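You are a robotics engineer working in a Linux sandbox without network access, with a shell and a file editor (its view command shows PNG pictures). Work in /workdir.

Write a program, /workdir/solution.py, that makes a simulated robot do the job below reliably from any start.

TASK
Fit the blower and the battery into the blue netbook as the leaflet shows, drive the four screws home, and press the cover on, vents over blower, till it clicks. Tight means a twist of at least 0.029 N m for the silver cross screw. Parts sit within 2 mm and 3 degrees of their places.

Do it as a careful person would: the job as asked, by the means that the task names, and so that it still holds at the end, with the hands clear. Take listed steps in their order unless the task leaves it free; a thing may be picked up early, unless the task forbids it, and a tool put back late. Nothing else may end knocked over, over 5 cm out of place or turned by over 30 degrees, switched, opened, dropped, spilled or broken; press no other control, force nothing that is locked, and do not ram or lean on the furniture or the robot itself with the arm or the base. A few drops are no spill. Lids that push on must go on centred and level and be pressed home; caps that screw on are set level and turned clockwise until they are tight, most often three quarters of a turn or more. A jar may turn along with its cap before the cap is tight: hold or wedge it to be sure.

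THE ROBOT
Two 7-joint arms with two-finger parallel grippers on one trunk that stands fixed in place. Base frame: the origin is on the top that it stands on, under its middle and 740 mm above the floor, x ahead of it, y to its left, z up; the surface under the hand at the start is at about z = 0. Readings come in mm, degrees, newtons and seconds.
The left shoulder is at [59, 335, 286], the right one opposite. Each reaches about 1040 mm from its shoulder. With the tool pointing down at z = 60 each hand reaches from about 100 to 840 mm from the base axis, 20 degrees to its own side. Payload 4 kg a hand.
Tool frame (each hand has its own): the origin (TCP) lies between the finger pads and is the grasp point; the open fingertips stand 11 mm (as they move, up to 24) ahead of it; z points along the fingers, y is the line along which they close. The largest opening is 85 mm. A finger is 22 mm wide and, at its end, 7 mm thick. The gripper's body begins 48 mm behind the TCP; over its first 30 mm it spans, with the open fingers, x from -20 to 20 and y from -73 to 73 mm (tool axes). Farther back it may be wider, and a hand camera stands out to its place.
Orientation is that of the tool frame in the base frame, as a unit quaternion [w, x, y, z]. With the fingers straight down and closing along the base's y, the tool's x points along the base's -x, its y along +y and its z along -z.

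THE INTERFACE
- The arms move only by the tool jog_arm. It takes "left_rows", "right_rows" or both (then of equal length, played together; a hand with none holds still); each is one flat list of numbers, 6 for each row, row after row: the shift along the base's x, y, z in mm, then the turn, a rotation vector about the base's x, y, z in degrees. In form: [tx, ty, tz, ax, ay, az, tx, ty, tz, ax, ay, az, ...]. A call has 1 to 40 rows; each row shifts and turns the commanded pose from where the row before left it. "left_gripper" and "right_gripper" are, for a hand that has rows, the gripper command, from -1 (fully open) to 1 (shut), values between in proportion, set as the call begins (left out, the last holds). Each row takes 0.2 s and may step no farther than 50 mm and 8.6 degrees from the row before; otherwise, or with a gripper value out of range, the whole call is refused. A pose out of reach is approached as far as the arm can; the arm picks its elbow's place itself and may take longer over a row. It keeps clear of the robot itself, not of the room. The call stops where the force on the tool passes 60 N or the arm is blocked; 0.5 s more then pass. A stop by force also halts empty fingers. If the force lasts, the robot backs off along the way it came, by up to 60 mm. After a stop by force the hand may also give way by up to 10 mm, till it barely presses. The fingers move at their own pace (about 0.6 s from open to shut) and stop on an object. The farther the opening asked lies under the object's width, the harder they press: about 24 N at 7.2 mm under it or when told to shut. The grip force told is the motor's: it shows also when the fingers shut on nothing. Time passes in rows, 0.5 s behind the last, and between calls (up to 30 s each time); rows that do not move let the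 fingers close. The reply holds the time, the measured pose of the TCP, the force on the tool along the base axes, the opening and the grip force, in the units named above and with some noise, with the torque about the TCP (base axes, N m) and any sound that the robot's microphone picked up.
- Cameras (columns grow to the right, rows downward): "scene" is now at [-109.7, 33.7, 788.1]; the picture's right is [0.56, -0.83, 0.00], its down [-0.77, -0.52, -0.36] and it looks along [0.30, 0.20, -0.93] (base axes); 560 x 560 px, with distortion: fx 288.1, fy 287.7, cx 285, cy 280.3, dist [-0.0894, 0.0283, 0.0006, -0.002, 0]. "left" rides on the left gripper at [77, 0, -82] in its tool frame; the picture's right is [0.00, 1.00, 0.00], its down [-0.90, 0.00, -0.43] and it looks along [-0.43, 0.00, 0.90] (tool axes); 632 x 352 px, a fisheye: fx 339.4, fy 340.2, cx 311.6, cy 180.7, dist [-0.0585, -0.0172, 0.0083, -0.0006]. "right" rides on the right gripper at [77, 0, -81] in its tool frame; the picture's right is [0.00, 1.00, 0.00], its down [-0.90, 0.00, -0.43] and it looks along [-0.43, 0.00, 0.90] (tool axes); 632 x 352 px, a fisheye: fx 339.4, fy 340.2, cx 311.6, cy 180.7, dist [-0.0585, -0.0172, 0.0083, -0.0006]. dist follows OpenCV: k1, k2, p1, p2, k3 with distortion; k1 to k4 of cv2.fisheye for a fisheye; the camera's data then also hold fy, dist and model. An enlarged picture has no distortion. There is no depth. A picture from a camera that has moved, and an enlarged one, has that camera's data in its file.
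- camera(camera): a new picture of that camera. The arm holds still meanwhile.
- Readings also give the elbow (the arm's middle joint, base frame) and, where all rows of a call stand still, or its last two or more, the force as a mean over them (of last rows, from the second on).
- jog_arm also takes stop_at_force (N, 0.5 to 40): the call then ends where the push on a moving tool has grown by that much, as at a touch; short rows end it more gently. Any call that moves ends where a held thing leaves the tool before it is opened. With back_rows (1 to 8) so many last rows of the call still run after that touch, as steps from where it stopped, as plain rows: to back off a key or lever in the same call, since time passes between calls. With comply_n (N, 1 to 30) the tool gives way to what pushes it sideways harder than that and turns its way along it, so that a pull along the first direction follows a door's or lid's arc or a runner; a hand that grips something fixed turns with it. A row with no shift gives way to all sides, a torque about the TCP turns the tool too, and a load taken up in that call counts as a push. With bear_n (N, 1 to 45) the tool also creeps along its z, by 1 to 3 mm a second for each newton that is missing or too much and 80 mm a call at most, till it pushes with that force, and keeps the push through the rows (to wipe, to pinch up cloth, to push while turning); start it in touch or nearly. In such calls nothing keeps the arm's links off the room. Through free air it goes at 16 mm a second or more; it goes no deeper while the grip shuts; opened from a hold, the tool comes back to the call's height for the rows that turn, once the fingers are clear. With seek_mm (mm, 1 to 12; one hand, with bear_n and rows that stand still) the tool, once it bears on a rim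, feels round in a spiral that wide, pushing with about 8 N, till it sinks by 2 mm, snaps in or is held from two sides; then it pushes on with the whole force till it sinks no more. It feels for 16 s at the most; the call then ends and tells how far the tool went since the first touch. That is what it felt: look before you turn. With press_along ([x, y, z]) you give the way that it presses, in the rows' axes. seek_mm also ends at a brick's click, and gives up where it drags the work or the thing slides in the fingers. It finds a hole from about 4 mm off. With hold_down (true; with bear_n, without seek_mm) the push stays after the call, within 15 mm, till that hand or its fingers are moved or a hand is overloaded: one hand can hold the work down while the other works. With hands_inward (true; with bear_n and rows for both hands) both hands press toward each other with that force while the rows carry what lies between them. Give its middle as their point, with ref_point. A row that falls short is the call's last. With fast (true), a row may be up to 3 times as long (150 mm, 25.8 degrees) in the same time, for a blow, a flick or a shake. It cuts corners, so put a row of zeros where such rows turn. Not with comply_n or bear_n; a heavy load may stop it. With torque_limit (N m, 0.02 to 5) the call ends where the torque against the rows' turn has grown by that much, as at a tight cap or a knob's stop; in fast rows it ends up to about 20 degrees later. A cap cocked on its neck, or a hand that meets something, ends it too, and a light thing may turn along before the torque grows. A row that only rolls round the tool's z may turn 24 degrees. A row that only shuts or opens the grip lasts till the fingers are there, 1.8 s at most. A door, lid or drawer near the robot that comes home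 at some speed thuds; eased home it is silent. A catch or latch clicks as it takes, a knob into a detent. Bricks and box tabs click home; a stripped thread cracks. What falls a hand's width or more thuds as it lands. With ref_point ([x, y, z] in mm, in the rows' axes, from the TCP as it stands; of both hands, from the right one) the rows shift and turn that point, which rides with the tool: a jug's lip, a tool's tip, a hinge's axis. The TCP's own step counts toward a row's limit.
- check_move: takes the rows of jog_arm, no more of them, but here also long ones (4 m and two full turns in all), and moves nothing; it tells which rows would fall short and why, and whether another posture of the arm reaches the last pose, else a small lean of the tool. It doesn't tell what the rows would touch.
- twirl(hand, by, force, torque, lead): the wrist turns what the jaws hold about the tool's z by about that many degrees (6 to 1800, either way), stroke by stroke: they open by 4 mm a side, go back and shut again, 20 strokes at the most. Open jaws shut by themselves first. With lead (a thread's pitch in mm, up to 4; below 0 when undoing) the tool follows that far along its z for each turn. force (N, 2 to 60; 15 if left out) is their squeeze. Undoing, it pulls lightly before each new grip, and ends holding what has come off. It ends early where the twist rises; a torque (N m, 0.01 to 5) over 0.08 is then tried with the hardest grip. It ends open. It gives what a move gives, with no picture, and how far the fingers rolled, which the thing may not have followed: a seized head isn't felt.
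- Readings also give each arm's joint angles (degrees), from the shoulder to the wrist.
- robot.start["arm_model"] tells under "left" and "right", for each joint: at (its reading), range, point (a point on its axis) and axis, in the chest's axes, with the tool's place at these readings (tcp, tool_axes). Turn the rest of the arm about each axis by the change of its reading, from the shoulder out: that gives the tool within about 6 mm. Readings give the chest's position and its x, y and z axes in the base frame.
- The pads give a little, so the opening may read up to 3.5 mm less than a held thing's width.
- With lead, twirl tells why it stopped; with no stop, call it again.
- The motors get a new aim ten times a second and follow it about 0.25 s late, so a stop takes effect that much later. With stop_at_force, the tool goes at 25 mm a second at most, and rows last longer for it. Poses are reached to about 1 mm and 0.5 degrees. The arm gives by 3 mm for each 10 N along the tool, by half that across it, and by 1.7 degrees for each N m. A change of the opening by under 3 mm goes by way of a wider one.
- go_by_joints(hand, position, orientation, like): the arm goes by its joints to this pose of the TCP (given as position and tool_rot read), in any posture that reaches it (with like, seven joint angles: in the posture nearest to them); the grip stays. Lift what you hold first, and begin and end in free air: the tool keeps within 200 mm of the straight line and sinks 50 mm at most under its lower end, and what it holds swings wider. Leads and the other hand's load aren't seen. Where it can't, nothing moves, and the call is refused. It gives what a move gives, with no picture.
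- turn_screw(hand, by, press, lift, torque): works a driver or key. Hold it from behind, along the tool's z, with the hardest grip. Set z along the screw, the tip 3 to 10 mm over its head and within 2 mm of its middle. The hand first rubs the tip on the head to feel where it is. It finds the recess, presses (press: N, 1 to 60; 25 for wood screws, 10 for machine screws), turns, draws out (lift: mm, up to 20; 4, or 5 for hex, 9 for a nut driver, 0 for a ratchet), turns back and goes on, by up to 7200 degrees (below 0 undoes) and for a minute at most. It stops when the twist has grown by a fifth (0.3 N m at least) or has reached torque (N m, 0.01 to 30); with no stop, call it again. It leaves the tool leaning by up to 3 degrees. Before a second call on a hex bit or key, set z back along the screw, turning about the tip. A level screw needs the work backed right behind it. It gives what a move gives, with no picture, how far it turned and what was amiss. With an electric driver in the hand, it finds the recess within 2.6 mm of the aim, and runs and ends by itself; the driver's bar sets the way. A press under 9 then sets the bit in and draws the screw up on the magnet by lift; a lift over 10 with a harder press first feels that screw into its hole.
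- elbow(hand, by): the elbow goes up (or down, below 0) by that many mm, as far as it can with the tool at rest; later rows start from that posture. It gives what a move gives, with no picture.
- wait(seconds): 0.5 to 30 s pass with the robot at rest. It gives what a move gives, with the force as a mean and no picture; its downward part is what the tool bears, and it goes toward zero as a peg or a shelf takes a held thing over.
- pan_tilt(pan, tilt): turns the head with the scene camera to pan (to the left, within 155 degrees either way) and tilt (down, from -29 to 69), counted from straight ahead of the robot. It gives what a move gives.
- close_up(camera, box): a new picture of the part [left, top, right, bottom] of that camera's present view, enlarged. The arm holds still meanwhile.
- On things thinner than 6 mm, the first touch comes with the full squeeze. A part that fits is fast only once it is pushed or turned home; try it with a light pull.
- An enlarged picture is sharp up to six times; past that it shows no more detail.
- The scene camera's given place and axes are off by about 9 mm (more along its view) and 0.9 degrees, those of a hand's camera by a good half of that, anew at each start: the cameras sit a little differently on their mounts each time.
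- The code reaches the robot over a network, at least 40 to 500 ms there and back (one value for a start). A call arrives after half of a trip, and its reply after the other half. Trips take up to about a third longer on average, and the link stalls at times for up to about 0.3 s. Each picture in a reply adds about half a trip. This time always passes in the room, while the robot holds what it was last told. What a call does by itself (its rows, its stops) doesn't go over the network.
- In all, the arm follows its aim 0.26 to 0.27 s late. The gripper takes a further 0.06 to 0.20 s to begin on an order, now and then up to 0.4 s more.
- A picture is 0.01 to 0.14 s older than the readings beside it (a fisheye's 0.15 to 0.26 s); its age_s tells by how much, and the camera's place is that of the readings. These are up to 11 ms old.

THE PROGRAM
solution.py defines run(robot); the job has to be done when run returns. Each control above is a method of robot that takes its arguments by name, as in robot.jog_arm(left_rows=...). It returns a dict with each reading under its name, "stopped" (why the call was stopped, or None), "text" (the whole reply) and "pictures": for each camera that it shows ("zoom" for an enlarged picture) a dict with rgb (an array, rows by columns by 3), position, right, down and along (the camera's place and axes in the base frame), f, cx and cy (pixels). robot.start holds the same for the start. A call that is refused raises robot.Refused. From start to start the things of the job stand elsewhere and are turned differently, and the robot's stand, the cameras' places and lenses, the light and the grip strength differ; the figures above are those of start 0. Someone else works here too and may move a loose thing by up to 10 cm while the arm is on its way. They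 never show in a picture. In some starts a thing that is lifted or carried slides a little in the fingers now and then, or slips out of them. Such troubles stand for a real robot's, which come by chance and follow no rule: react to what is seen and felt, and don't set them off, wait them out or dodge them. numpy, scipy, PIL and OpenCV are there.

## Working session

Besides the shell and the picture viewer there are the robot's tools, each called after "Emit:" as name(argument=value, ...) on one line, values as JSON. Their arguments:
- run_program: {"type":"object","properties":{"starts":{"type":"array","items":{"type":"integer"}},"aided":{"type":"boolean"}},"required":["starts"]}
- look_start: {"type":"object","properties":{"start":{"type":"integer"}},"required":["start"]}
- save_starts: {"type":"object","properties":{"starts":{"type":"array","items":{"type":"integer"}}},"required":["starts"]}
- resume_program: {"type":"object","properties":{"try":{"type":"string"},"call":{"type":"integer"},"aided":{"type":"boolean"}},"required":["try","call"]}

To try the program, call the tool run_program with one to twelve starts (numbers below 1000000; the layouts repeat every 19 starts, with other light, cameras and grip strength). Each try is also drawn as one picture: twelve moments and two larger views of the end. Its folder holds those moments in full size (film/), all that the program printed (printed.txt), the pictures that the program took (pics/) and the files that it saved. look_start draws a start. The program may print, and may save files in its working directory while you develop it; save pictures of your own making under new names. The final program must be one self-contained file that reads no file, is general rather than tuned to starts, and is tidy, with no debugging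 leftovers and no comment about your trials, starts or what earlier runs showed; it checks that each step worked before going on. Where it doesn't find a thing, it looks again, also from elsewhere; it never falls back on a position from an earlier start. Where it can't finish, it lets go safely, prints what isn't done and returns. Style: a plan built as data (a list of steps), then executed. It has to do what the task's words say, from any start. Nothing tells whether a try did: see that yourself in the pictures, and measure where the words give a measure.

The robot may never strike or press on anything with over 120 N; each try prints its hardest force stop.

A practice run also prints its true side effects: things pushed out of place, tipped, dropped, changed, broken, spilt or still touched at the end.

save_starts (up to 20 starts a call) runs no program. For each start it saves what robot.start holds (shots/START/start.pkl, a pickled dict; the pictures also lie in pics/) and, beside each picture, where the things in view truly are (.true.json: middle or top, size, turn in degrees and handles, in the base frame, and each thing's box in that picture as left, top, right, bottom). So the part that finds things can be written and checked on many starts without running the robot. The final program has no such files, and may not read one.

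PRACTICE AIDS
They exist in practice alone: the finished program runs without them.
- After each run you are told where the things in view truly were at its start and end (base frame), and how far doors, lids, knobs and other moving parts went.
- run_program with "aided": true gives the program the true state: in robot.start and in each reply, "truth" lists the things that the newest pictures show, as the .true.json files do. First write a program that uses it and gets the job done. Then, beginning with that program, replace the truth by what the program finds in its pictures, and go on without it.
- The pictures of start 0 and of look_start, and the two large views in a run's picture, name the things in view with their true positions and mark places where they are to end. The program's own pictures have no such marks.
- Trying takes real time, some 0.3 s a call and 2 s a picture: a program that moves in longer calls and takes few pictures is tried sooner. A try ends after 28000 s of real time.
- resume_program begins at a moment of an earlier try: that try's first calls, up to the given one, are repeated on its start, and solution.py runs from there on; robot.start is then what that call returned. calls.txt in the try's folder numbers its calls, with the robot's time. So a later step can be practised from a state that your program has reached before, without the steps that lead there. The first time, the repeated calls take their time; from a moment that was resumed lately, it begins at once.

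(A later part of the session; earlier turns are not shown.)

```bash
cd /workdir; cat src/j_fitting.py src/k_plan.py
```

```text
# ---------------------------------------------------------------- the steps of the job

PRESS, TWIST, HOVER = 6, 0.07, 16
BARE_FLOOR = (((-110, -42), (-108, -78)), ((-75, -10), (-45, -10)), ((75, -10), (45, -10)), ((110, -42), (108, -78)))
Driving = namedtuple("Driving", "stance stroke score")


class Fitter(Handler):
    """Does the steps. `tight` are the holes whose screws are home; `trouble` is what has last gone wrong."""

    def __init__(self, robot):
        super().__init__(robot)
        self.tight, self.trouble, self.reachable = set(), None, False

    # -- making room

    def in_reach(self, shift):
        """Could the hands fit the battery and drive all screws with ease, were the netbook so much farther away?"""
        battery, netbook, hands = self.battery, self.netbook.pose @ flat(0, shift), self.hands.values()
        return (any(self.placing(hand, battery, battery.shape, holds.poses[0], holds.width, netbook @ SEATS["battery"]).score > 20
                    for hand in hands for holds in battery.shape.holds if not holds.spare)
                and all(any(self.driving(hand, netbook @ flat(*hole, HEAD_HOME), inverse(DRIVER_HOLD)).score > -7 for hand in hands)
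                        for hole in HOLES))

    def make_reachable(self):
        """Draw a netbook that lies too close to a shoulder a little way off, with the fingertips inside its far wall."""
        shift = next(filter(self.in_reach, (0, 20, 25)), 30)
        if shift:
            self.locate(self.netbook)
            self.poke([self.netbook.pose @ hold((8, 80, 17.5), yaw, 0, 0) for yaw in (0, 180)], self.netbook, 25)
            if self.hand.touch(25, 4, step=3):
                raise Trouble("the fingers don't get into the netbook")
        self.reachable = True
        if shift:
            away = np.r_[self.netbook.pose[:3, 1], 0, 0, 0]
            self.hand.jog([away * (shift + 11) / 20] * 20, stop_at_force=30)
            self.hand.jog([-2 * away] * 2)
            self.hand.lift(30)
            self.note(self.netbook, self.netbook.pose @ flat(0, shift))
            self.locate(self.netbook)

    def poke(self, tools, thing, rise):
        """Bring a hand's shut fingers `rise` over the best of these tool poses on the thing."""
        stances = {hand: hand.stance(tools, 0, 15 * (hand is not self.hand), touching=self.near(thing, thing.pose), rise=rise)
                   for hand in self.hands.values()}
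        hand = max(stances, key=lambda hand: stances[hand].score)
        if stances[hand].posture is None:
            raise OutOfReach(f"the {thing.name} is out of reach")
        self.use(hand)
        hand.fingers(0)
        hand.approach(stances[hand], rise)
        hand.settle(flat(z=rise) @ stances[hand].pose, 1)

    def strays(self):
        """The loose screws that have fallen over or are not on the table; the highest first."""
        return sorted((screw for screw in self.screws if screw.shape.fallen or screw.pose[2, 3] > 3),
                      key=lambda screw: -screw.pose[2, 3])

    def stand_stray(self):
        """Stand a stray screw on the table."""
        screw, hole = self.strays()[0], self.hole(1, SCREW_SET)
        self.locate_screw(screw)
        if screw not in self.strays():
            return
        if not self.best_grasp(screw, None, shifting=True) and not self.best_grasp(screw, None):
            return self.make_way(screw)
        places = list(itertools.islice(filter(lambda place: self.best_grasp(screw, hole, were=(SCREW_STANDS, place)),
                                              self.free_places(screw, turns=(0,))), 4))
        if not places:
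            raise OutOfReach("there is no free place for a screw")
        place = next((place for place in places if self.best_grasp(screw, place)), places[0])
        self.pick(screw, place)
        self.set_down(place)

    def make_way(self, screw):
        """Take away what keeps the fingers from a screw: first the screws that stand in the battery, then the part."""
        part = min((self.blower, self.battery, self.cover), key=lambda part: part.body.distance(screw.pose[:3, 3]))
        if part.body.distance(screw.pose[:3, 3]) > 25 or part is self.battery and min(self.heights.values(), default=99) < HEAD_SET:
            self.dismiss(screw)
        elif part is self.battery and self.heights:
            index, _ = self.heights.popitem()
            self.move_aside(self.note_screw(SCREW_STANDS, self.hole(index, SCREW_SET)), self.hole(index, SCREW_SET))
        else:
            self.move_aside(part, self.netbook.pose @ SEATS[part.name])

    # -- the parts

    def bring(self, part):
        """Hold the part over its place, with both it and the netbook measured. Gives the place."""
        seat = SEATS[part.name]
        self.pick(part, self.netbook.pose @ seat)
        for _ in range(3):
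            self.carry(self.netbook.pose @ seat)
            view = self.check_grip()
            if part is self.cover or self.track_netbook(view):
                return self.netbook.pose @ seat
            self.locate(self.netbook)
        raise Trouble(f"the netbook doesn't show under the {part.name}")

    def press(self, force):
        self.hand.jog([[0] * 6] * 5, bear_n=force, press_along=[0, 0, -1])
        self.hand.nudge(self.hand.pose)

    def sits(self, part):
        """Measure whether the part is in its place, and note it."""
        part.seat = None
        view = self.locate(part)
        if part is not self.cover and not self.track_netbook(view):
            self.locate(self.netbook)
        seat = inverse(self.netbook.pose) @ part.pose
        error = inverse(SEATS[part.name]) @ seat
        slack = 4 if part is self.cover and self.clicked() else 1
        if length(error[:2, 3]) < 1.5 * slack and error[2, 3] < 1.3 * slack and length(turn_of(error)) < 2 * slack:
            self.note(part, part.pose, seat)
        return part.seat is not None

    def check_seated(self, part):
        if not self.sits(part):
            raise Trouble(f"the {part.name} doesn't sit in its place")

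    def fit_part(self, part):
        """Put the blower or the battery into its bay."""
        if not self.ease_in(self.bring(part), 10, 3, 1.5, 0.7):
            raise Trouble(f"the {part.name} doesn't go into its bay")
        self.press(8)
        self.release()
        self.check_seated(part)

    # -- setting screws

    def set_screw(self, index):
        """Stand the nearest loose screw in a hole."""
        screw = min(self.screws, key=lambda screw: apart(screw.pose, self.hole(index, 0)))
        self.pick(screw, self.hole(index, SCREW_SET))
        hand = self.hand
        self.carry(self.hole(index, SCREW_SET))
        if not self.track_netbook(hand.look(apply(hand.pose, (0, 0, 40)), 110)):
            self.locate(self.netbook)
            self.carry(self.hole(index, SCREW_SET))
        beside = flat(*3.7 * hand.pose[:2, 1]) @ self.hole(index, TAB_TOP)
        self.shift_held((0, 0, -self.feel(beside, 6, 2, below=5)))
        hand.lift(2)
        head = apply(self.held_pose, (0, 0, SCREW.level))
        seen = screw_heads([hand.look(head, 14, at_load=True)], head, 4, self.held_pose[2, 3])
        if seen and seen[0].ring > 0.6:
            self.shift_held((seen[0].pose - self.held_pose)[:3, 3])
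        if not self.ease_in(self.hole(index, SCREW_SET), 5.2, 2, 1.5, 0.8):
            raise Trouble("the screw doesn't find its hole")
        self.release()
        self.forget(screw)
        self.heights[index] = HEAD_SET
        self.check_hole(index)

    def check_hole(self, index):
        """See that a screw stands in this hole."""
        for last_try in (False, True):
            head = self.hole(index, self.heights[index])
            self.face(head[:3, 3], 170, 12 * last_try)
            seen = screw_heads([self.hand.look(head[:3, 3], 17)], head[:3, 3], 5, head[2, 3] - SCREW.level)
            if seen and seen[0].ring > 0.68 and seen[0].cross > 0.15 and apart(seen[0].pose, head) < 1.5 + last_try:
                return
            if not last_try:
                self.locate(self.netbook)
        del self.heights[index]
        self.suspect(head)
        raise Trouble("the screw doesn't stand in its hole")

    # -- driving screws

    def retrieve_driver(self):
        self.pick(self.driver, flat(*self.foot.pose[:2, 3], DRIVER_REST))
        self.stow_driver()

    def driving(self, hand, tip, grip):
        """The stance at the start of each stroke, and its length. The driver leans a little where the arm needs that."""
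        best = Driving(None, 0, UNFIT / 2)
        for cost, lean, stroke in sorted((4 * lean + 12 * (stroke < 180), lean, stroke)
                                         for lean in range(0, 9, 2) for stroke in (180, 90)):
            if best.score > 28 - cost:
                break
            options = itertools.product(range(0, 360, 30 if lean else 360), range(0, 360, 15))
            stance = hand.stance([tip @ flat(yaw=way) @ frame(turn=(lean, 0, 0)) @ flat(yaw=yaw) @ inverse(grip)
                                  for way, yaw in options], FLATS, cost, rise=20, stroke=stroke, spindle=grip)
            best = max(best, Driving(stance, stroke, stance.score), key=lambda driving: driving.score)
        return best

    def driver_askew(self):
        """Has the driver slid or swung so far in the fingers that it needs a new grip?"""
        grip = DRIVER_HOLD @ self.held.grip
        return tilt_of(grip) > 7 or length(apply(grip, DRIVER_HOLD[:3, 3]) - DRIVER_HOLD[:3, 3]) > 9

    def take_driver(self, index):
        """Have the driver, well gripped, in a hand that can drive this screw."""
        home, tip = flat(*self.foot.pose[:2, 3], DRIVER_REST), self.hole(index, HEAD_HOME)
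        scores = {hand: self.driving(hand, tip, inverse(DRIVER_HOLD)).score + 12 * bool(len(hand.load))
                  for hand in self.hands.values() if self.best_grasp(self.driver, home, hands=[hand], were=(DRIVER_STANDS, home))}
        hand = max(scores, key=scores.get, default=None)
        if hand is None or scores[hand] < UNFIT / 4:
            raise OutOfReach("no hand can reach both the screwdriver and the screw")
        if self.held and (hand is not self.hand or self.driver_askew()
                          or self.driving(hand, tip, self.held.grip).stance is None):
            self.stow_driver()
        if not self.held:
            self.pick(self.driver, home, hands=[hand])

    def gauge_driver(self, index, axis):
        """Find the driver's tip: by a picture, and by a touch on the netbook's floor beside the screw."""
        hand = self.hand
        floors = [flat(*apply(self.netbook.pose, (*spot, FLOOR))) @ axis for spot in BARE_FLOOR[index]]
        floor = floors[hand.linkage.solve(np.array(floors) @ inverse(self.held.grip), hand.posture[2])[1].argmax()]
        hand.lift(max(12, 44 - self.held_pose[2, 3]))
        self.hold_at(flat(z=34) @ floor, 2)
        self.check_driver()
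        self.hold_at(flat(z=34) @ floor, 1)
        hand.touch(24, 2, step=2)
        hand.lift(3)
        self.shift_held((0, 0, -self.feel(floor, self.held_pose[2, 3] - FLOOR, 2, below=8)))
        hand.lift(32)
        if not self.check_driver():
            raise Trouble("the screwdriver doesn't show in the fingers")

    def aim_at_screw(self, head):
        """From one picture: how the driver sits in the fingers, and where the screw's head is now.

        None if the driver has slid.
        """
        before, view = self.held_pose, self.check_driver(3)
        if view is None or apart(before, self.held_pose) > 2.5:
            return None
        seen = screw_heads([view], head, 4, head[2] - SCREW.level)
        if not seen or seen[0].ring < 0.55:
            raise Trouble("the screw is not under the screwdriver")
        return np.r_[seen[0].pose[:2, 3], head[2]]

    def drive_screw(self, index):
        """Turn the screw in, stroke by stroke, till it is down and has stopped two strokes by its twist.

        When a stroke ends at a height that doesn't fit, the driver may have slid and is gauged anew.
        """
        if not self.held:
            self.check_hole(index)
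        self.take_driver(index)
        hand = self.hand
        for _ in range(2):
            stance, stroke, _ = self.driving(hand, self.hole(index, HEAD_HOME), self.held.grip)
            if stance is None:
                raise Trouble("the screw can't be reached as the screwdriver is held")
            hand.approach(stance, 22)
            if self.track_netbook(hand.look(apply(hand.pose, (0, 0, 70)), 110)):
                break
            self.locate(self.netbook)
        axis = frame(turn=turn_of(stance.pose @ self.held.grip))
        head, stops, gauged = self.hole(index, self.heights[index])[:3, 3], 0, False
        for _ in range(4500 // stroke):
            fresh = not gauged
            if fresh:
                self.gauge_driver(index, axis)
            if self.driver_askew():
                raise Trouble("the screwdriver has slid in the fingers")
            hover = flat(*head) @ axis @ flat(z=HOVER) @ inverse(self.held.grip)
            if abs(hand.posture[2]) > 30:
                hand.approach(Stance(hover, stance.posture, 0), 15)
            hand.settle(hover, 3)
            aim = self.aim_at_screw(head)
            gauged = aim is not None
            if gauged:
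                head = aim
                top, tight = self.stroke(flat(*head) @ axis, stroke)
                gauged = -1.2 < top - head[2] < 0.9 and (top < HEAD_HOME + 1.2 or not tight)
                if gauged or fresh:
                    self.heights[index] = head[2] = np.clip(top, HEAD_HOME, HEAD_SET)
                stops = stops + 1 if tight and gauged else 0
            if stops == 2:
                self.tight.add(index)
                return hand.lift(12)
            hand.roll((yaw_of(inverse(self.held_pose) @ axis) + 90) % 360 - 90, self.held_pose)
        raise Trouble("the screw doesn't get tight")

    def stroke(self, head, angle):
        """Set the bit on the head, turn it and lift it. Gives the head's height, and whether the twist rose."""
        hand = self.hand
        hand.settle(head @ flat(z=2.5) @ inverse(self.held.grip), 1)
        reply = hand.roll(-angle, self.held_pose, [[0] * 6] * 3, bear_n=PRESS, torque_limit=TWIST, comply_n=2)
        top = self.held_pose[2, 3] + RECESS
        if top < HEAD_HOME + 1.2 or reply["stopped"]:
            self.draw_out()
        hand.nudge(flat(*(max(top, head[2, 3]) + HOVER - self.held_pose[2, 3]) * head[:3, 2]) @ hand.pose)
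        return top, "torque" in (reply["stopped"] or "")

    def draw_out(self):
        """Take the twist off the bit and lift it out of the head, so that the netbook doesn't come along."""
        up = [*self.held_pose[:3, 2], 0, 0, 0]
        for back in (2, 2, -2, 4):
            self.hand.roll(back, self.held_pose, [up])
            if not self.hand.jog([up] * 7, stop_at_force=4)["stopped"]:
                return

    # -- the cover

    def clicked(self):
        """Has the cover been heard to snap on, and not to pop off since?"""
        return self.link.heard.rfind("snap") > self.link.heard.rfind("pop")

    def take_cover_off(self):
        self.move_aside(self.cover, self.netbook.pose @ SEATS["cover"])

    def lay_cover(self):
        """Lay the cover on the netbook and press it down while it is held."""
        if self.netbook.body.distance(self.cover.shape.balls(self.cover.pose)[:, :3] * (1, 1, 0.3)).min() < 0:
            if self.sits(self.cover):
                return
            self.take_cover_off()
        self.check_seated(self.blower)
        self.link.heard = ""
        if not self.ease_in(self.bring(self.cover), 12, 3, 3.5, 1) and not self.clicked():
            raise Trouble("the cover doesn't go down")
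        for force in (8, 14, 22):
            if not self.clicked():
                self.press(force)
        self.release()
        self.check_seated(self.cover)

    def press_cover(self):
        """Press the middle of a cover that hasn't clicked yet. If that doesn't help, take it off again."""
        self.poke([self.cover.pose @ hold((0, 0, 6), yaw, lean, 0) for yaw in range(0, 360, 30) for lean in (0, 10)], self.cover, 15)
        self.hand.touch(22, 4)
        for force in (20, 30, 40):
            if not self.clicked():
                self.press(force)
        self.hand.lift(30)
        if not self.clicked():
            self.take_cover_off()

    # -- when a step has gone wrong

    def recover(self):
        """Take stock of what the hand holds, raise it clear and empty it."""
        had_driver = self.holds(self.driver)
        if self.held and not len(self.hand.load):
            self.note_slip()
        if self.holds(self.cover) and self.clicked():
            self.release()
        if self.hand and self.hand.pose[2, 3] < 160:
            with contextlib.suppress(Stuck):
                if not self.held:
                    self.hand.fingers(min(self.hand.opening + 9, 85))
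                self.hand.lift(35)
        if self.held:
            self.put_away()
        elif had_driver and self.driver_stowed:
            self.check_foot()
        self.trouble = None

    def give_up(self):
        """Put down what is held, if need be just anywhere, and take the hands away."""
        with contextlib.suppress(Trouble):
            self.recover()
        with contextlib.suppress(Trouble):
            if self.held and len(self.hand.load):
                self.set_down(self.free_place(self.held.thing, lambda place: self.stance_for(place).score > -20))
        with contextlib.suppress(Trouble):
            self.park()


# ---------------------------------------------------------------- the plan

# The first step that isn't done is always the next one, so a mishap leads back to the steps that mend it.
Step = namedtuple("Step", "words done action tries")


def make_plan(fitter):
    def fitted(part):
        return lambda: part.seat is not None

    holes = range(len(HOLES))
    return [
        Step("raise the hand clear and empty it", lambda: not fitter.trouble, fitter.recover, 60),
        Step("look at the table", lambda: fitter.looked, fitter.look_round, 3),
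        Step("pick up the fallen screwdriver", lambda: not fitter.driver.shape.fallen, fitter.retrieve_driver, 10),
        Step("look for a missing screw", fitter.leads_followed, fitter.follow_leads, 30),
        Step("stand stray screws on the table", lambda: not fitter.strays(), fitter.stand_stray, 30),
        Step("bring the netbook within reach", lambda: fitter.reachable, fitter.make_reachable, 3),
        Step("fit the blower", fitted(fitter.blower), partial(fitter.fit_part, fitter.blower), 10),
        Step("fit the battery", fitted(fitter.battery), partial(fitter.fit_part, fitter.battery), 10),
        Step("find the screws", lambda: fitter.screws or len(fitter.heights) == len(holes), fitter.plan_search, 3),
        *[Step(f"stand a screw in hole {index + 1}", partial(contains, fitter.heights, index),
               partial(fitter.set_screw, index), 12) for index in holes],
        *[Step(f"drive the screw in hole {index + 1} home", partial(contains, fitter.tight, index),
               partial(fitter.drive_screw, index), 8) for index in holes],
        Step("put the screwdriver back", lambda: fitter.driver_stowed, fitter.stow_driver, 5),
        Step("lay the cover on", fitted(fitter.cover), fitter.lay_cover, 8),
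        Step("press the cover till it clicks", fitter.clicked, fitter.press_cover, 3),
        Step("take the hands away", fitter.parked, fitter.park, 4)]


def execute(plan, fitter):
    """Work till every step is done, or till trying leads nowhere. Gives what has last gone wrong in that case."""
    runs, failures_in_a_row, last = Counter(), 0, "a step had no effect"
    while step := next((step for step in plan if not step.done()), None):
        runs[step.words] += 1
        if runs[step.words] > step.tries or failures_in_a_row > 5:
            return last
        try:
            step.action()
            failures_in_a_row = 0
        except Exception as trouble:
            fitter.trouble = last = f"{step.words}: {trouble}"
            failures_in_a_row += 1
    return None


def run(robot):
    fitter = Fitter(robot)
    plan = make_plan(fitter)
    trouble = execute(plan, fitter)
    if trouble is None:
        print("All steps are done.")
        return
    fitter.give_up()
    print(f"Stopped ({trouble}). Not done: " + "; ".join(step.words for step in plan if not step.done()) + ".")
```

```bash
cd /workdir; cat src/f_motion.py src/g_things.py
```

```text
# ---------------------------------------------------------------- cameras and hands

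class Stuck(Trouble):
    """The robot has refused a call."""


class OutOfReach(Trouble):
    """No posture of the arm does what is asked."""


class Link:
    """The robot with its newest readings."""

    def __init__(self, robot):
        self.robot, self.now, self.heard = robot, robot.start, ""

    def call(self, control, **arguments):
        plain = {name: value.ravel().tolist() if isinstance(value, (np.ndarray, np.generic)) and np.ndim(value)
                 else value for name, value in arguments.items()}
        try:
            reply = getattr(self.robot, control)(**plain)
        except self.robot.Refused as refusal:
            raise Stuck(f"{control} was refused: {refusal}") from None
        if "left_position" in reply:
            self.now = reply
        self.heard += " ".join(line for line in reply["text"].splitlines() if "heard" in line)
        return reply


class Camera:
    """Takes enlarged pictures of chosen places and marks where the robot hides the view."""

    def __init__(self, link, name, hands):
        self.link, self.name, self.hands = link, name, hands
        self.lens, self.mount = link.robot.start["pictures"][name], np.zeros(6)
        self.carrier, self.aim = None, np.eye(4)

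    def look(self, point, radius, at_load=False):
        """A picture of everything within `radius` of the point, or None if the camera doesn't face it."""
        lens, (rows, columns) = self.lens, self.lens["rgb"].shape[:2]
        x, y, z = apply(inverse(self.carrier @ frame(self.mount[:3], self.mount[3:]) @ self.aim), point)
        bearing, width = np.arctan2(np.hypot(x, y), z), np.arctan2(radius, length(np.array([x, y, z])))
        angles = np.clip([bearing, bearing + width, bearing - width], -1.2, 1.2)
        spread = angles if lens["model"] == "fisheye" else np.tan(np.clip(angles, -1, 1))
        spread = lens["f"] * spread * (1 + lens["dist"][0] * spread ** 2 + lens["dist"][1] * spread ** 4)
        column, row = np.array([lens["cx"], lens["cy"]]) + spread[0] * unit(np.array([x, y]))
        wide = max((spread[1] - spread[2]) / 2, columns / 12)
        if not (-wide / 2 < column < columns + wide / 2 and -wide / 2 < row < rows + wide / 2):
            return None
        wide = min(wide, columns / 2 - 2)
        column, row = np.clip(column, wide, columns - 1 - wide), np.clip(row, 10, rows - 11)
        high = min(wide, row, rows - 1 - row)
        reply = self.link.call("close_up", camera=self.name,
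                               box=np.round([column - wide, row - high, column + wide, row + high]).astype(int))
        view = View(reply["pictures"]["zoom"], self.carrier, self.mount)
        self.mark_robot(view, at_load)
        return view

    def mark_robot(self, view, at_load):
        directions = unit(corners(*[(-1, 0, 1)] * 3)) * 1.12
        for block in TRUNK[:5]:
            view.hide(block.corners())
        for low, high in itertools.pairwise(np.linspace(-1, 1, 9) * TRUNK[5].half[2]):
            view.hide(apply(TRUNK[5].pose, corners((-22, 22), (-22, 22), (low, high))))
        for hand in self.hands.values():
            for centre, radius in zip(*hand.body(with_hand=hand.side != self.name)):
                view.hide(centre + (radius + 4) * directions)
            if hand.side == self.name:
                for block in hand_outline(hand.opening):
                    view.hide(apply(hand.pose, block))
            if len(hand.load) and not at_load:
                view.hide(apply(hand.pose, np.vstack([ball[:3] + 1.4 * ball[3] * directions for ball in hand.load])))


class Head(Camera):
    def face(self, pan, tilt):
        self.link.call("pan_tilt", pan=pan, tilt=tilt)
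        picture = self.link.call("camera", camera="scene")["pictures"]["scene"]
        self.carrier = frame(picture["position"])
        self.carrier[:3, :3] = axes_of(picture)


Stance = namedtuple("Stance", "pose posture score")
SWIVELS = (0, -25, 25, -50, 50)
UNFIT, NO_LOAD = -1000.0, np.zeros((0, 4))
DETOURS = np.array([[15, 0, 0, 0, 0, 0, 0], [0, 10, 0, -20, 0, 10, 0], [0, 0, 20, 0, 0, 0, 0], [0, 0, 0, 0, 0, 0, 50]])


class Hand(Camera):
    """An arm, its gripper and its camera. `room` maps names to the boxes that it must keep clear of."""

    def __init__(self, link, side, hands, room):
        super().__init__(link, side, hands)
        self.side, self.room, self.calibrated = side, room, False
        self.linkage = Linkage(link.now["arm_model"][side], np.array(link.now["chest position"]))
        self.eye = frame(apply(inverse(self.pose), self.lens["position"]))
        self.aim[:3, :3] = self.pose[:3, :3].T @ axes_of(self.lens)
        self.load, self.still, self.trail = NO_LOAD, False, []

    def reading(self, name):
        return np.array(self.link.now[f"{self.side}_{name}"], float)

    @property
    def pose(self):
        pose = frame(self.reading("position"))
        pose[:3, :3] = Rotation.from_quat(np.roll(self.reading("tool_rot"), -1)).as_matrix()
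        return pose

    @property
    def posture(self):
        return self.reading("joint angles")

    @property
    def opening(self):
        return float(self.reading("opening"))

    def look(self, point, radius, at_load=False):
        if not self.still:
            self.link.call("wait", seconds=0.5)
        self.carrier, self.still = self.pose @ self.eye, True
        return super().look(point, radius, at_load)

    def body(self, with_hand=True, parked=False):
        (centres,), radii = self.linkage.balls([*PARKED, 0] if parked else self.posture, hand_balls(self.opening))
        post, post_radii = self.linkage.post()
        count = len(radii) if with_hand else 10
        return np.vstack([post, centres[:count]]), np.r_[post_radii, radii[:count]]

    # -- planning

    def clearance(self, postures, opening, load=NO_LOAD, touching=(), alone=False):
        """The least gap to anything in each posture.

        The fingers' ends and the load may meet `touching`. If `alone`, the other arm counts as parked.
        """
        own = hand_balls(opening)
        centres, radii = self.linkage.balls(postures, np.vstack([own, load]))
        rest = np.r_[:10, 10 + FINGER_BALLS:10 + len(own)]
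        gaps = [ball_gaps(centres[:, 7:], radii[7:], *self.linkage.post()),
                ball_gaps(centres[:, 10:], radii[10:], centres[:, None, :3], radii[:3])]
        gaps += [ball_gaps(centres, radii, *hand.body(parked=alone)) - 20
                 for hand in self.hands.values() if hand is not self]
        for name, blocks in self.room.items():
            tested = rest if name in touching else slice(None)
            gaps += [(block.distance(centres[:, tested]) - radii[tested]).min(1) for block in blocks]
        return np.min(gaps, 0)

    def stances(self, poses, opening, load=NO_LOAD, touching=(), rise=0.0, stroke=0, spindle=DOWN, near=None):
        """For each pose, the best posture and how good it is, there and `rise` higher.

        The tool must be able to turn clockwise by `stroke` about `spindle`, which is a pose in its own axes.
        The elbow swings to either side in such strokes.
        """
        poses = np.reshape(poses, (-1, 4, 4))
        best = [Stance(pose, None, UNFIT) for pose in poses]
        trials = [(lift, 0, 0) for lift in {0.0, rise}]
        trials += [(0, roll, swing) for roll in np.linspace(0, stroke, 5) for swing in (0, 40, -40) if stroke]
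        for swivel in SWIVELS[:1] if stroke else SWIVELS:
            postures, spare = self.linkage.solve(poses, swivel)
            alive = np.flatnonzero([room > 2 and stance.score < 30 for room, stance in zip(spare, best)])
            gap = np.full(len(poses), 25.0)
            for lift, roll, swing in trials:
                if len(alive):
                    turned = flat(z=lift) @ poses[alive] @ spindle @ flat(yaw=-roll) @ inverse(spindle)
                    tried, room = self.linkage.solve(turned, swivel + swing)
                    if not swing:
                        wrapped = np.abs(postures[alive, 6] + roll * self.linkage.signs[6] - tried[:, 6]) > 120
                        spare[alive] = np.minimum(spare[alive], room - 4 * bool(stroke) - 99 * wrapped)
                    gap[alive] = np.minimum(gap[alive], self.clearance(tried, opening, load, touching, True))
                    alive = alive[(spare[alive] > 2) & (gap[alive] > -3)]
            way = np.abs(postures - (self.posture if near is None else near)).max(1)
            scores = gap + 2 * np.minimum(gap - 6, 0) + np.minimum(spare, 12) - 0.08 * abs(swivel) - 0.02 * way
            for i in alive:
                if scores[i] > best[i].score:
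                    best[i] = Stance(poses[i], postures[i], scores[i])
        return best

    def stance(self, poses, opening, costs=0.0, **demands):
        """The best of these poses after their costs."""
        options = self.stances(poses, opening, **demands)
        scores = np.array([option.score for option in options]) - costs
        return options[scores.argmax()]._replace(score=scores.max())

    def route(self, start, goal):
        """Postures that lead from `start` to `goal` clear of everything, as low as that can be done, or None."""
        rng = np.random.default_rng(0)
        ends = self.linkage.forward([start, goal])[2][:, :3, 3]
        end_gaps = self.clearance([start, goal], self.opening, self.load)

        def margin(path):
            """By how much the path keeps the gap that is wanted: 20 mm, less near an end that has less."""
            steps = np.vstack([np.linspace(a, b, int(np.abs(b - a).max() / 1.5) + 2) for a, b in itertools.pairwise(path)])
            ways = length(self.linkage.forward(steps)[2][:, None, :3, 3] - ends)
            wanted = np.minimum((end_gaps - 2 + 0.15 * ways).min(1), 20)
            gaps = self.clearance(steps, self.opening, self.load)
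            return (gaps - wanted).min(), (gaps - np.minimum(wanted, 4)).min()

        def paths():
            """Ways over the top at rising heights, with detours once the straight ones are 100 mm higher."""
            heights = (0, 25, 50, 85, 130, 180, 250, 350, 450)
            tops = {height: [self.linkage.raised(end, ends[:, 2].min() + height) for end in (start, goal)] for height in heights}
            tries = [(height + 100 * (count > 0) + 6 * count, height, count) for height in heights for count in range(25)]
            for _, height, count in sorted(tries):
                up, down = tops[height]
                yield [start, up, *[(up + down) / 2 + rng.normal(size=4) @ DETOURS] * (count > 0), down, goal]

        best, most = None, -np.inf
        for path in filter(self.linkage.allows, paths()):
            spare, safety = margin(path)
            if spare >= 0:
                return path
            if spare > most and safety > -4:
                best, most = path, spare
        return best

    # -- moving

    def command(self, control, **arguments):
        self.still = False
        reply = self.link.call(control, **arguments)
        if len(self.load) and ("left the tool" in reply["text"] or self.opening < 2.5):
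            self.load = NO_LOAD
            raise Trouble("the held thing slipped out of the fingers")
        return reply

    def hop(self, pose, posture, halvings=4):
        """Go by the joints. If the robot sees no way, go in two halves, or a short way along a straight line."""
        quaternion = np.roll(Rotation.from_matrix(pose[:3, :3]).as_quat(), 1)
        try:
            reply = self.command("go_by_joints", hand=self.side, position=pose[:3, 3], orientation=quaternion,
                                 like=np.array(posture, float))
        except Stuck:
            if np.abs(posture - self.posture).max() < 15 and length((pose - self.pose)[:3, 3]) < 70:
                return self.glide(pose)
            if not halvings:
                raise
            half = (posture + self.posture) / 2
            self.hop(self.linkage.forward(half)[2][0], half, halvings - 1)
            return self.hop(pose, posture, halvings - 1)
        if reply["stopped"] and length(self.pose[:3, 3] - pose[:3, 3]) > 3:
            raise Trouble(f"the {self.side} arm was stopped: {reply['stopped']}")

    def glide(self, pose):
        way = np.r_[(pose - self.pose)[:3, 3], turn_of(pose @ inverse(self.pose))]
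        count = min(40, int(max(length(way[:3]) / 8, length(way[3:]) / 4)) + 1)
        self.jog([way / count] * count)
        if length(self.pose[:3, 3] - pose[:3, 3]) > 6:
            raise Trouble(f"the {self.side} arm can't get to {np.round(pose[:3, 3])}")

    def follow(self, path):
        for a, b in itertools.pairwise(path):
            if np.abs(b - a).max() > 0.01:
                for posture in np.linspace(a, b, int(np.abs(b - a)[:6].max() / 45) + 2)[1:]:
                    yield posture

    def travel(self, stance):
        """Go to the stance. If there is no way from here, go back the way the arm came, and on from there."""
        for back in range(len(self.trail) + 1):
            retreat = [self.posture, *self.trail[::-1][:back]]
            path = self.route(retreat[-1], stance.posture)
            if path:
                break
        else:
            raise OutOfReach(f"the {self.side} arm has no free way")
        self.trail = (self.trail[:len(self.trail) - back] + path)[-10:]
        *between, last = [*self.follow(retreat + path)] or [stance.posture]
        for posture in between:
            self.hop(self.linkage.forward(posture)[2][0], posture)
        self.hop(stance.pose, last)

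    def nudge(self, pose):
        """A short and straight move that leaves the elbow where it is."""
        (posture,), _ = self.linkage.solve(pose, self.posture[2])
        self.hop(pose, posture)

    def approach(self, stance, rise):
        """Go to the place `rise` above the stance."""
        above = flat(z=rise) @ stance.pose
        self.travel(Stance(above, self.linkage.solve(above, stance.posture[2])[0][0], stance.score))

    def settle(self, pose, within=0.6):
        """Move to a pose close by, and aim off by a part of what is missed till it is reached."""
        aim = pose
        for tries in range(3):
            miss = (pose - self.pose)[:3, 3]
            if length(miss * (1, 1, 0.6)) < within and length(turn_of(inverse(pose) @ self.pose)) < within:
                return
            aim = flat(*np.clip(miss, -1, 1) / 2) @ aim if tries else pose
            self.nudge(aim)

    def jog(self, rows, **options):
        return self.command("jog_arm", **{self.side + "_rows": np.array(rows, float)}, **options)

    def roll(self, angle, pose, first=(), **options):
        """After the `first` rows, turn the tool about the z axis of `pose`, which rides with it."""
        count = int(np.ceil(abs(angle) / 8.5))
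        return self.jog([*first] + [[0, 0, 0, *(angle / count * pose[:3, 2])]] * count,
                        ref_point=(pose - self.pose)[:3, 3], **options)

    def lift(self, height):
        self.nudge(flat(z=height) @ self.pose)

    def touch(self, depth, force, step=1.0):
        """Go down by `depth` at most, till something is met. True if it was."""
        count = min(40, int(np.ceil(depth / step)))
        return bool(self.jog([[0, 0, -depth / count, 0, 0, 0]] * count, stop_at_force=force)["stopped"])

    def fingers(self, opening):
        if opening > 0:
            self.load = NO_LOAD
        self.jog([0] * 6, **{self.side + "_gripper": float(np.clip(1 - opening / 42.6, -1, 1))})

    def face(self, point, distance, slant=0, yaws=range(0, 360, 15), roll=None):
        """Bring the camera `distance` from the point, `slant` degrees from straight above it, with a free view.

        It looks past what the hand holds. `roll` is an angle wished for the last joint.
        """
        line = apply(self.eye @ frame(turn=(0, -10, 0)), corners((0,), (0,), range(60, 260, 10)))
        aside = 22 * any(length(line - ball[:3]).min() < ball[3] + 8 for ball in self.load)
        poses, costs = [], []
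        for farther, ahead, off, yaw in itertools.product((0, 50, 120), (10, 25)[:2 - bool(len(self.load))],
                                                          (0, -10, 12, 25), yaws):
            pose = flat(*point, yaw) @ DOWN @ frame(turn=(0, -slant - off, 0)) @ flat(z=-distance - farther)
            poses.append(pose @ frame(turn=(aside, ahead, 0)) @ inverse(self.eye))
            costs.append(0.1 * farther + 0.8 * abs(off))
        poses, costs = np.array(poses), np.array(costs)
        rays = np.linspace(point, (poses @ self.eye)[:, :3, 3], 16)[2:]
        blocks = [block for blocks in self.room.values() for block in blocks if block.distance(point) > 4]
        blocked = np.min([block.distance(rays) for block in blocks], (0, 1)) < 5
        costs += 25 * blocked
        if roll is not None:
            costs += 0.25 * np.abs(self.linkage.solve(poses, 0)[0][:, 6] - roll)
        for most in (5, 15, np.inf):
            tried = np.flatnonzero(costs <= costs.min() + most)
            stance = self.stance(poses[tried], self.opening, costs[tried], load=self.load)
            if stance.score > 28 - costs.min() - most:
                break
        if stance.posture is None:
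            raise OutOfReach(f"the {self.side} hand can't get a view of {np.round(point[:2])}")
        self.travel(stance)

    @property
    def parked(self):
        return np.abs(self.posture[:6] - PARKED).max() < 12

    def park(self):
        if not self.parked:
            posture = np.r_[PARKED, self.posture[6]]
            self.travel(Stance(self.linkage.forward(posture)[2][0], posture, 0))



# ---------------------------------------------------------------- the things of the job, and how they are held

SEATS = {"blower": flat(-85, 43.7, 10), "battery": flat(0, -50, 10), "cover": flat(0, 0, 19)}
MAT_SPANS = (-165, 165), (-115, 115), (-1, 2)
FLOOR, TAB_TOP = 10.0, 18.2
SCREW_SET, HEAD_SET, HEAD_HOME, RECESS = 15.0, 27.0, 22.0, 3.0
FLATS, EDGES, DRIVER_REST = 21.2, 22.85, 6.0

# Where the upright screw and screwdriver are in the axes of the lying ones.
SCREW_LAID, DRIVER_LAID = frame((-5.8, 0, 1.55), (0, 75, 0)), frame((-64, 0, 10.6), (0, 90, 0))


def hold(point, yaw, lean, width, by_corner=False):
    """The tool's pose in a thing's axes: fingertips no lower than `point`, leaning about the closing line."""
    along = np.clip(lean, -9.5, 9.5) * by_corner
    lift = (11 - abs(along)) * np.sin(np.radians(abs(lean)))
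    return flat(*point, yaw) @ DOWN @ frame((0, 0, -lift), (0, lean, 0)) @ frame((along, 0, -fingertips(width)))


class Holds(namedtuple("Holds", "cost width poses spare turned", defaults=(False, None))):
    """Tool poses that grip a thing across the same width and come to the same.

    `spare` ones only serve to shift it. `turned` is the shape in which it is then put down, and the tool's pose in that.
    """

    def serve(self, shifting):
        return self.spare or not self.turned if shifting else not self.spare


def holds_from_above(point, yaw, width, leans, most=-1, by_corner=False, cost=0):
    """Holds from both sides and at several leans. Those that lean more than `most` are spare."""
    return [Holds(cost + 0.4 * abs(lean), width, [hold(point, yaw + way, lean, width, by_corner)], abs(lean) > most)
            for lean in leans for way in (0, 180)]


def holds_all_round(height, lean, width, aside=0.0):
    return [hold((0, 0, height), yaw, lean, width, True) @ flat(aside) for yaw in range(0, 360, 15)]


def cramped_holds(along, roll, aside):
    """Holds on the lying screwdriver from one side, drawn back so that the lower finger clears the table."""
    axis = flat(z=DRIVER_LAID[2, 3])
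    moved = axis @ frame(turn=(roll, 0, 0)) @ flat(0, aside, 0.3 * abs(roll)) @ inverse(axis)
    return [holds._replace(poses=[moved @ holds.poses[0]])
            for holds in holds_from_above((along, 0, 1), 0, FLATS, (0,), cost=15 + 0.2 * abs(roll))]


def righting_hold(cost, width, pose, upright, laid):
    """A slanting hold on a lying thing, with which it can be stood up."""
    return Holds(cost, width, [pose], turned=(upright, inverse(laid) @ pose))


class Shape:
    """A way in which a thing rests. `bodies` are the spans of boxes that fill it.

    To take it, the fingers open `room` wider than it and lift it by `rise`.
    """

    def __init__(self, model, bodies, holds=(), room=14.0, rise=30.0, fallen=False):
        self.model, self.bodies, self.holds = model, bodies, sorted(holds, key=lambda holds: holds.cost)
        self.room, self.rise, self.fallen = room, rise, fallen

    def blocks(self, pose):
        return [box(pose, *spans) for spans in self.bodies]

    def balls(self, pose):
        """Balls that fill the shape at this pose."""
        balls = []
        for block in self.blocks(pose):
            radius = block.half.min()
            stations = [np.linspace(radius - half, half - radius, int((half - radius) / 11) + 2 - (half == radius))
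                        for half in block.half]
            balls += [(*centre, radius) for centre in apply(block.pose, corners(*stations))]
        return np.array(balls)


SCREW_STANDS = Shape(
    SCREW, [((-3.5, 3.5), (-3.5, 3.5), (0, 12))],
    [Holds(0.4 * abs(lean), 7, holds_all_round(6, lean, 7)) for lean in range(-30, 31, 10)], room=8, rise=25)

SCREW_LIES = Shape(
    LYING_SCREW, [((-6, 7), (-3.5, 3.5), (0, 7))],
    [*[righting_hold(abs(lean - 55), 7, hold((2.3 + 0.35 * (55 - lean), 0, 0.3), 0, lean, 7, True), SCREW_STANDS, SCREW_LAID)
       for lean in (55, 52, 58, 49)],
     *holds_from_above((3, 0, 0.3), 0, 7, (0, -25, 25, -45, 45), by_corner=True),
     *holds_from_above((0.5, 0, 0.3), 90, 12.4, (0, -25, 25, -45, 45), by_corner=True, cost=5),
     *[holds for way in (-1, 1) for holds in
       holds_from_above((3 + 8.5 * way, 0, 0.3), 0, 7, (0,), cost=3)
       + holds_from_above((1.5, 0, 0.3), 25 * way, 7, (0,), cost=4)
       + holds_from_above((0.5, 8.5 * way, 0.3), 90, 12.4, (0,), cost=8)]], room=8, rise=25, fallen=True)

SCREW_ON_ITS_HEAD = Shape(
    SCREW, SCREW_STANDS.bodies,
    [Holds(2 * height, width, holds_all_round(height, 0, width, 7.5), True, (SCREW_LIES, hold((3, 0, 0.3), 180, 55, 7, True)))
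     for height, width in ((0.6, 7), (6.5, 5))], room=8, rise=25, fallen=True)

DRIVER_HOLD = hold((0, 0, 81.6), 0, 0, 21)
DRIVER_STANDS = Shape(
    DRIVER, [((-8, 8), (-8, 8), (34, 128)), ((-3, 3), (-3, 3), (0, 34))],
    [Holds(0, FLATS, holds_all_round(81.6, 0, 21))], rise=58)

DRIVER_LIES = Shape(
    LYING_DRIVER, [((-31, 67), (-10, 10), (0, 20)), ((-64, -31), (-3, 3), (7, 13))],
    [*[righting_hold(0.3 * abs(lean - 48), FLATS, hold((16, 0, 1), 0, lean, FLATS), DRIVER_STANDS, DRIVER_LAID)
       for lean in (58, 48, 38, 25, 12, 0)],
     *holds_from_above((16, 0, 1), 0, FLATS, range(-30, 31, 15)),
     *[holds for way in corners((16, 45), (-20, -10, 0, 10, 20), (-3.5, 3.5)) for holds in cramped_holds(*way)]],
    room=10, rise=58, fallen=True)


class Thing:
    """A thing on the table. `base` is the height that it is first looked for at, `home` where it was first taken from.

    A screw is `sure` once it has been seen from close by.
    """

    def __init__(self, name, shape, base=0.0):
        self.name, self.shape, self.base = name, shape, base
        self.pose = self.seat = self.home = None
        self.sure = False

    @property
    def model(self):
        return self.shape.model

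    @property
    def middle(self):
        return apply(self.pose, (0, 0, self.model.level))

    @property
    def body(self):
        return self.shape.blocks(self.pose)[0]


def things_of_the_job():
    leans = range(-40, 41, 10)
    return [
        Thing("netbook", Shape(NETBOOK, [((-141, 141), (-96, 96), (0, 27))])),
        Thing("blower", Shape(BLOWER, [((-36, 36), (-28, 28), (0, 9))],
                              holds_from_above((0, 19, 2.5), 90, 49, range(-40, 41, 8), 16)
                              + holds_from_above((0, 0.2, 2.5), 0, 55.5, range(-16, 17, 8)))),
        Thing("battery", Shape(BATTERY, [((-114, 114), (-26, 40), (0, 10))],
                               holds_from_above((0, 0, 1), 0, 52, leans, 20)
                               + [holds for u in (-28, 28) for holds in holds_from_above((u, 0, 1), 0, 52, (0, -20, 20), cost=8)]), 12),
        Thing("cover", Shape(COVER, [((-140, 140), (-95, 95), (0, 14))],
                             [holds for v in STRIPS for holds in holds_from_above((0, v, 6.8), 0, 10, leans, 20)]), 16),
        Thing("screwdriver's foot", Shape(FOOT, [((-30, 30), (-30, 30), (0, 6)), ((-11, 11), (-11, 11), (0, 39))])),
        Thing("screwdriver", DRIVER_STANDS)]
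```

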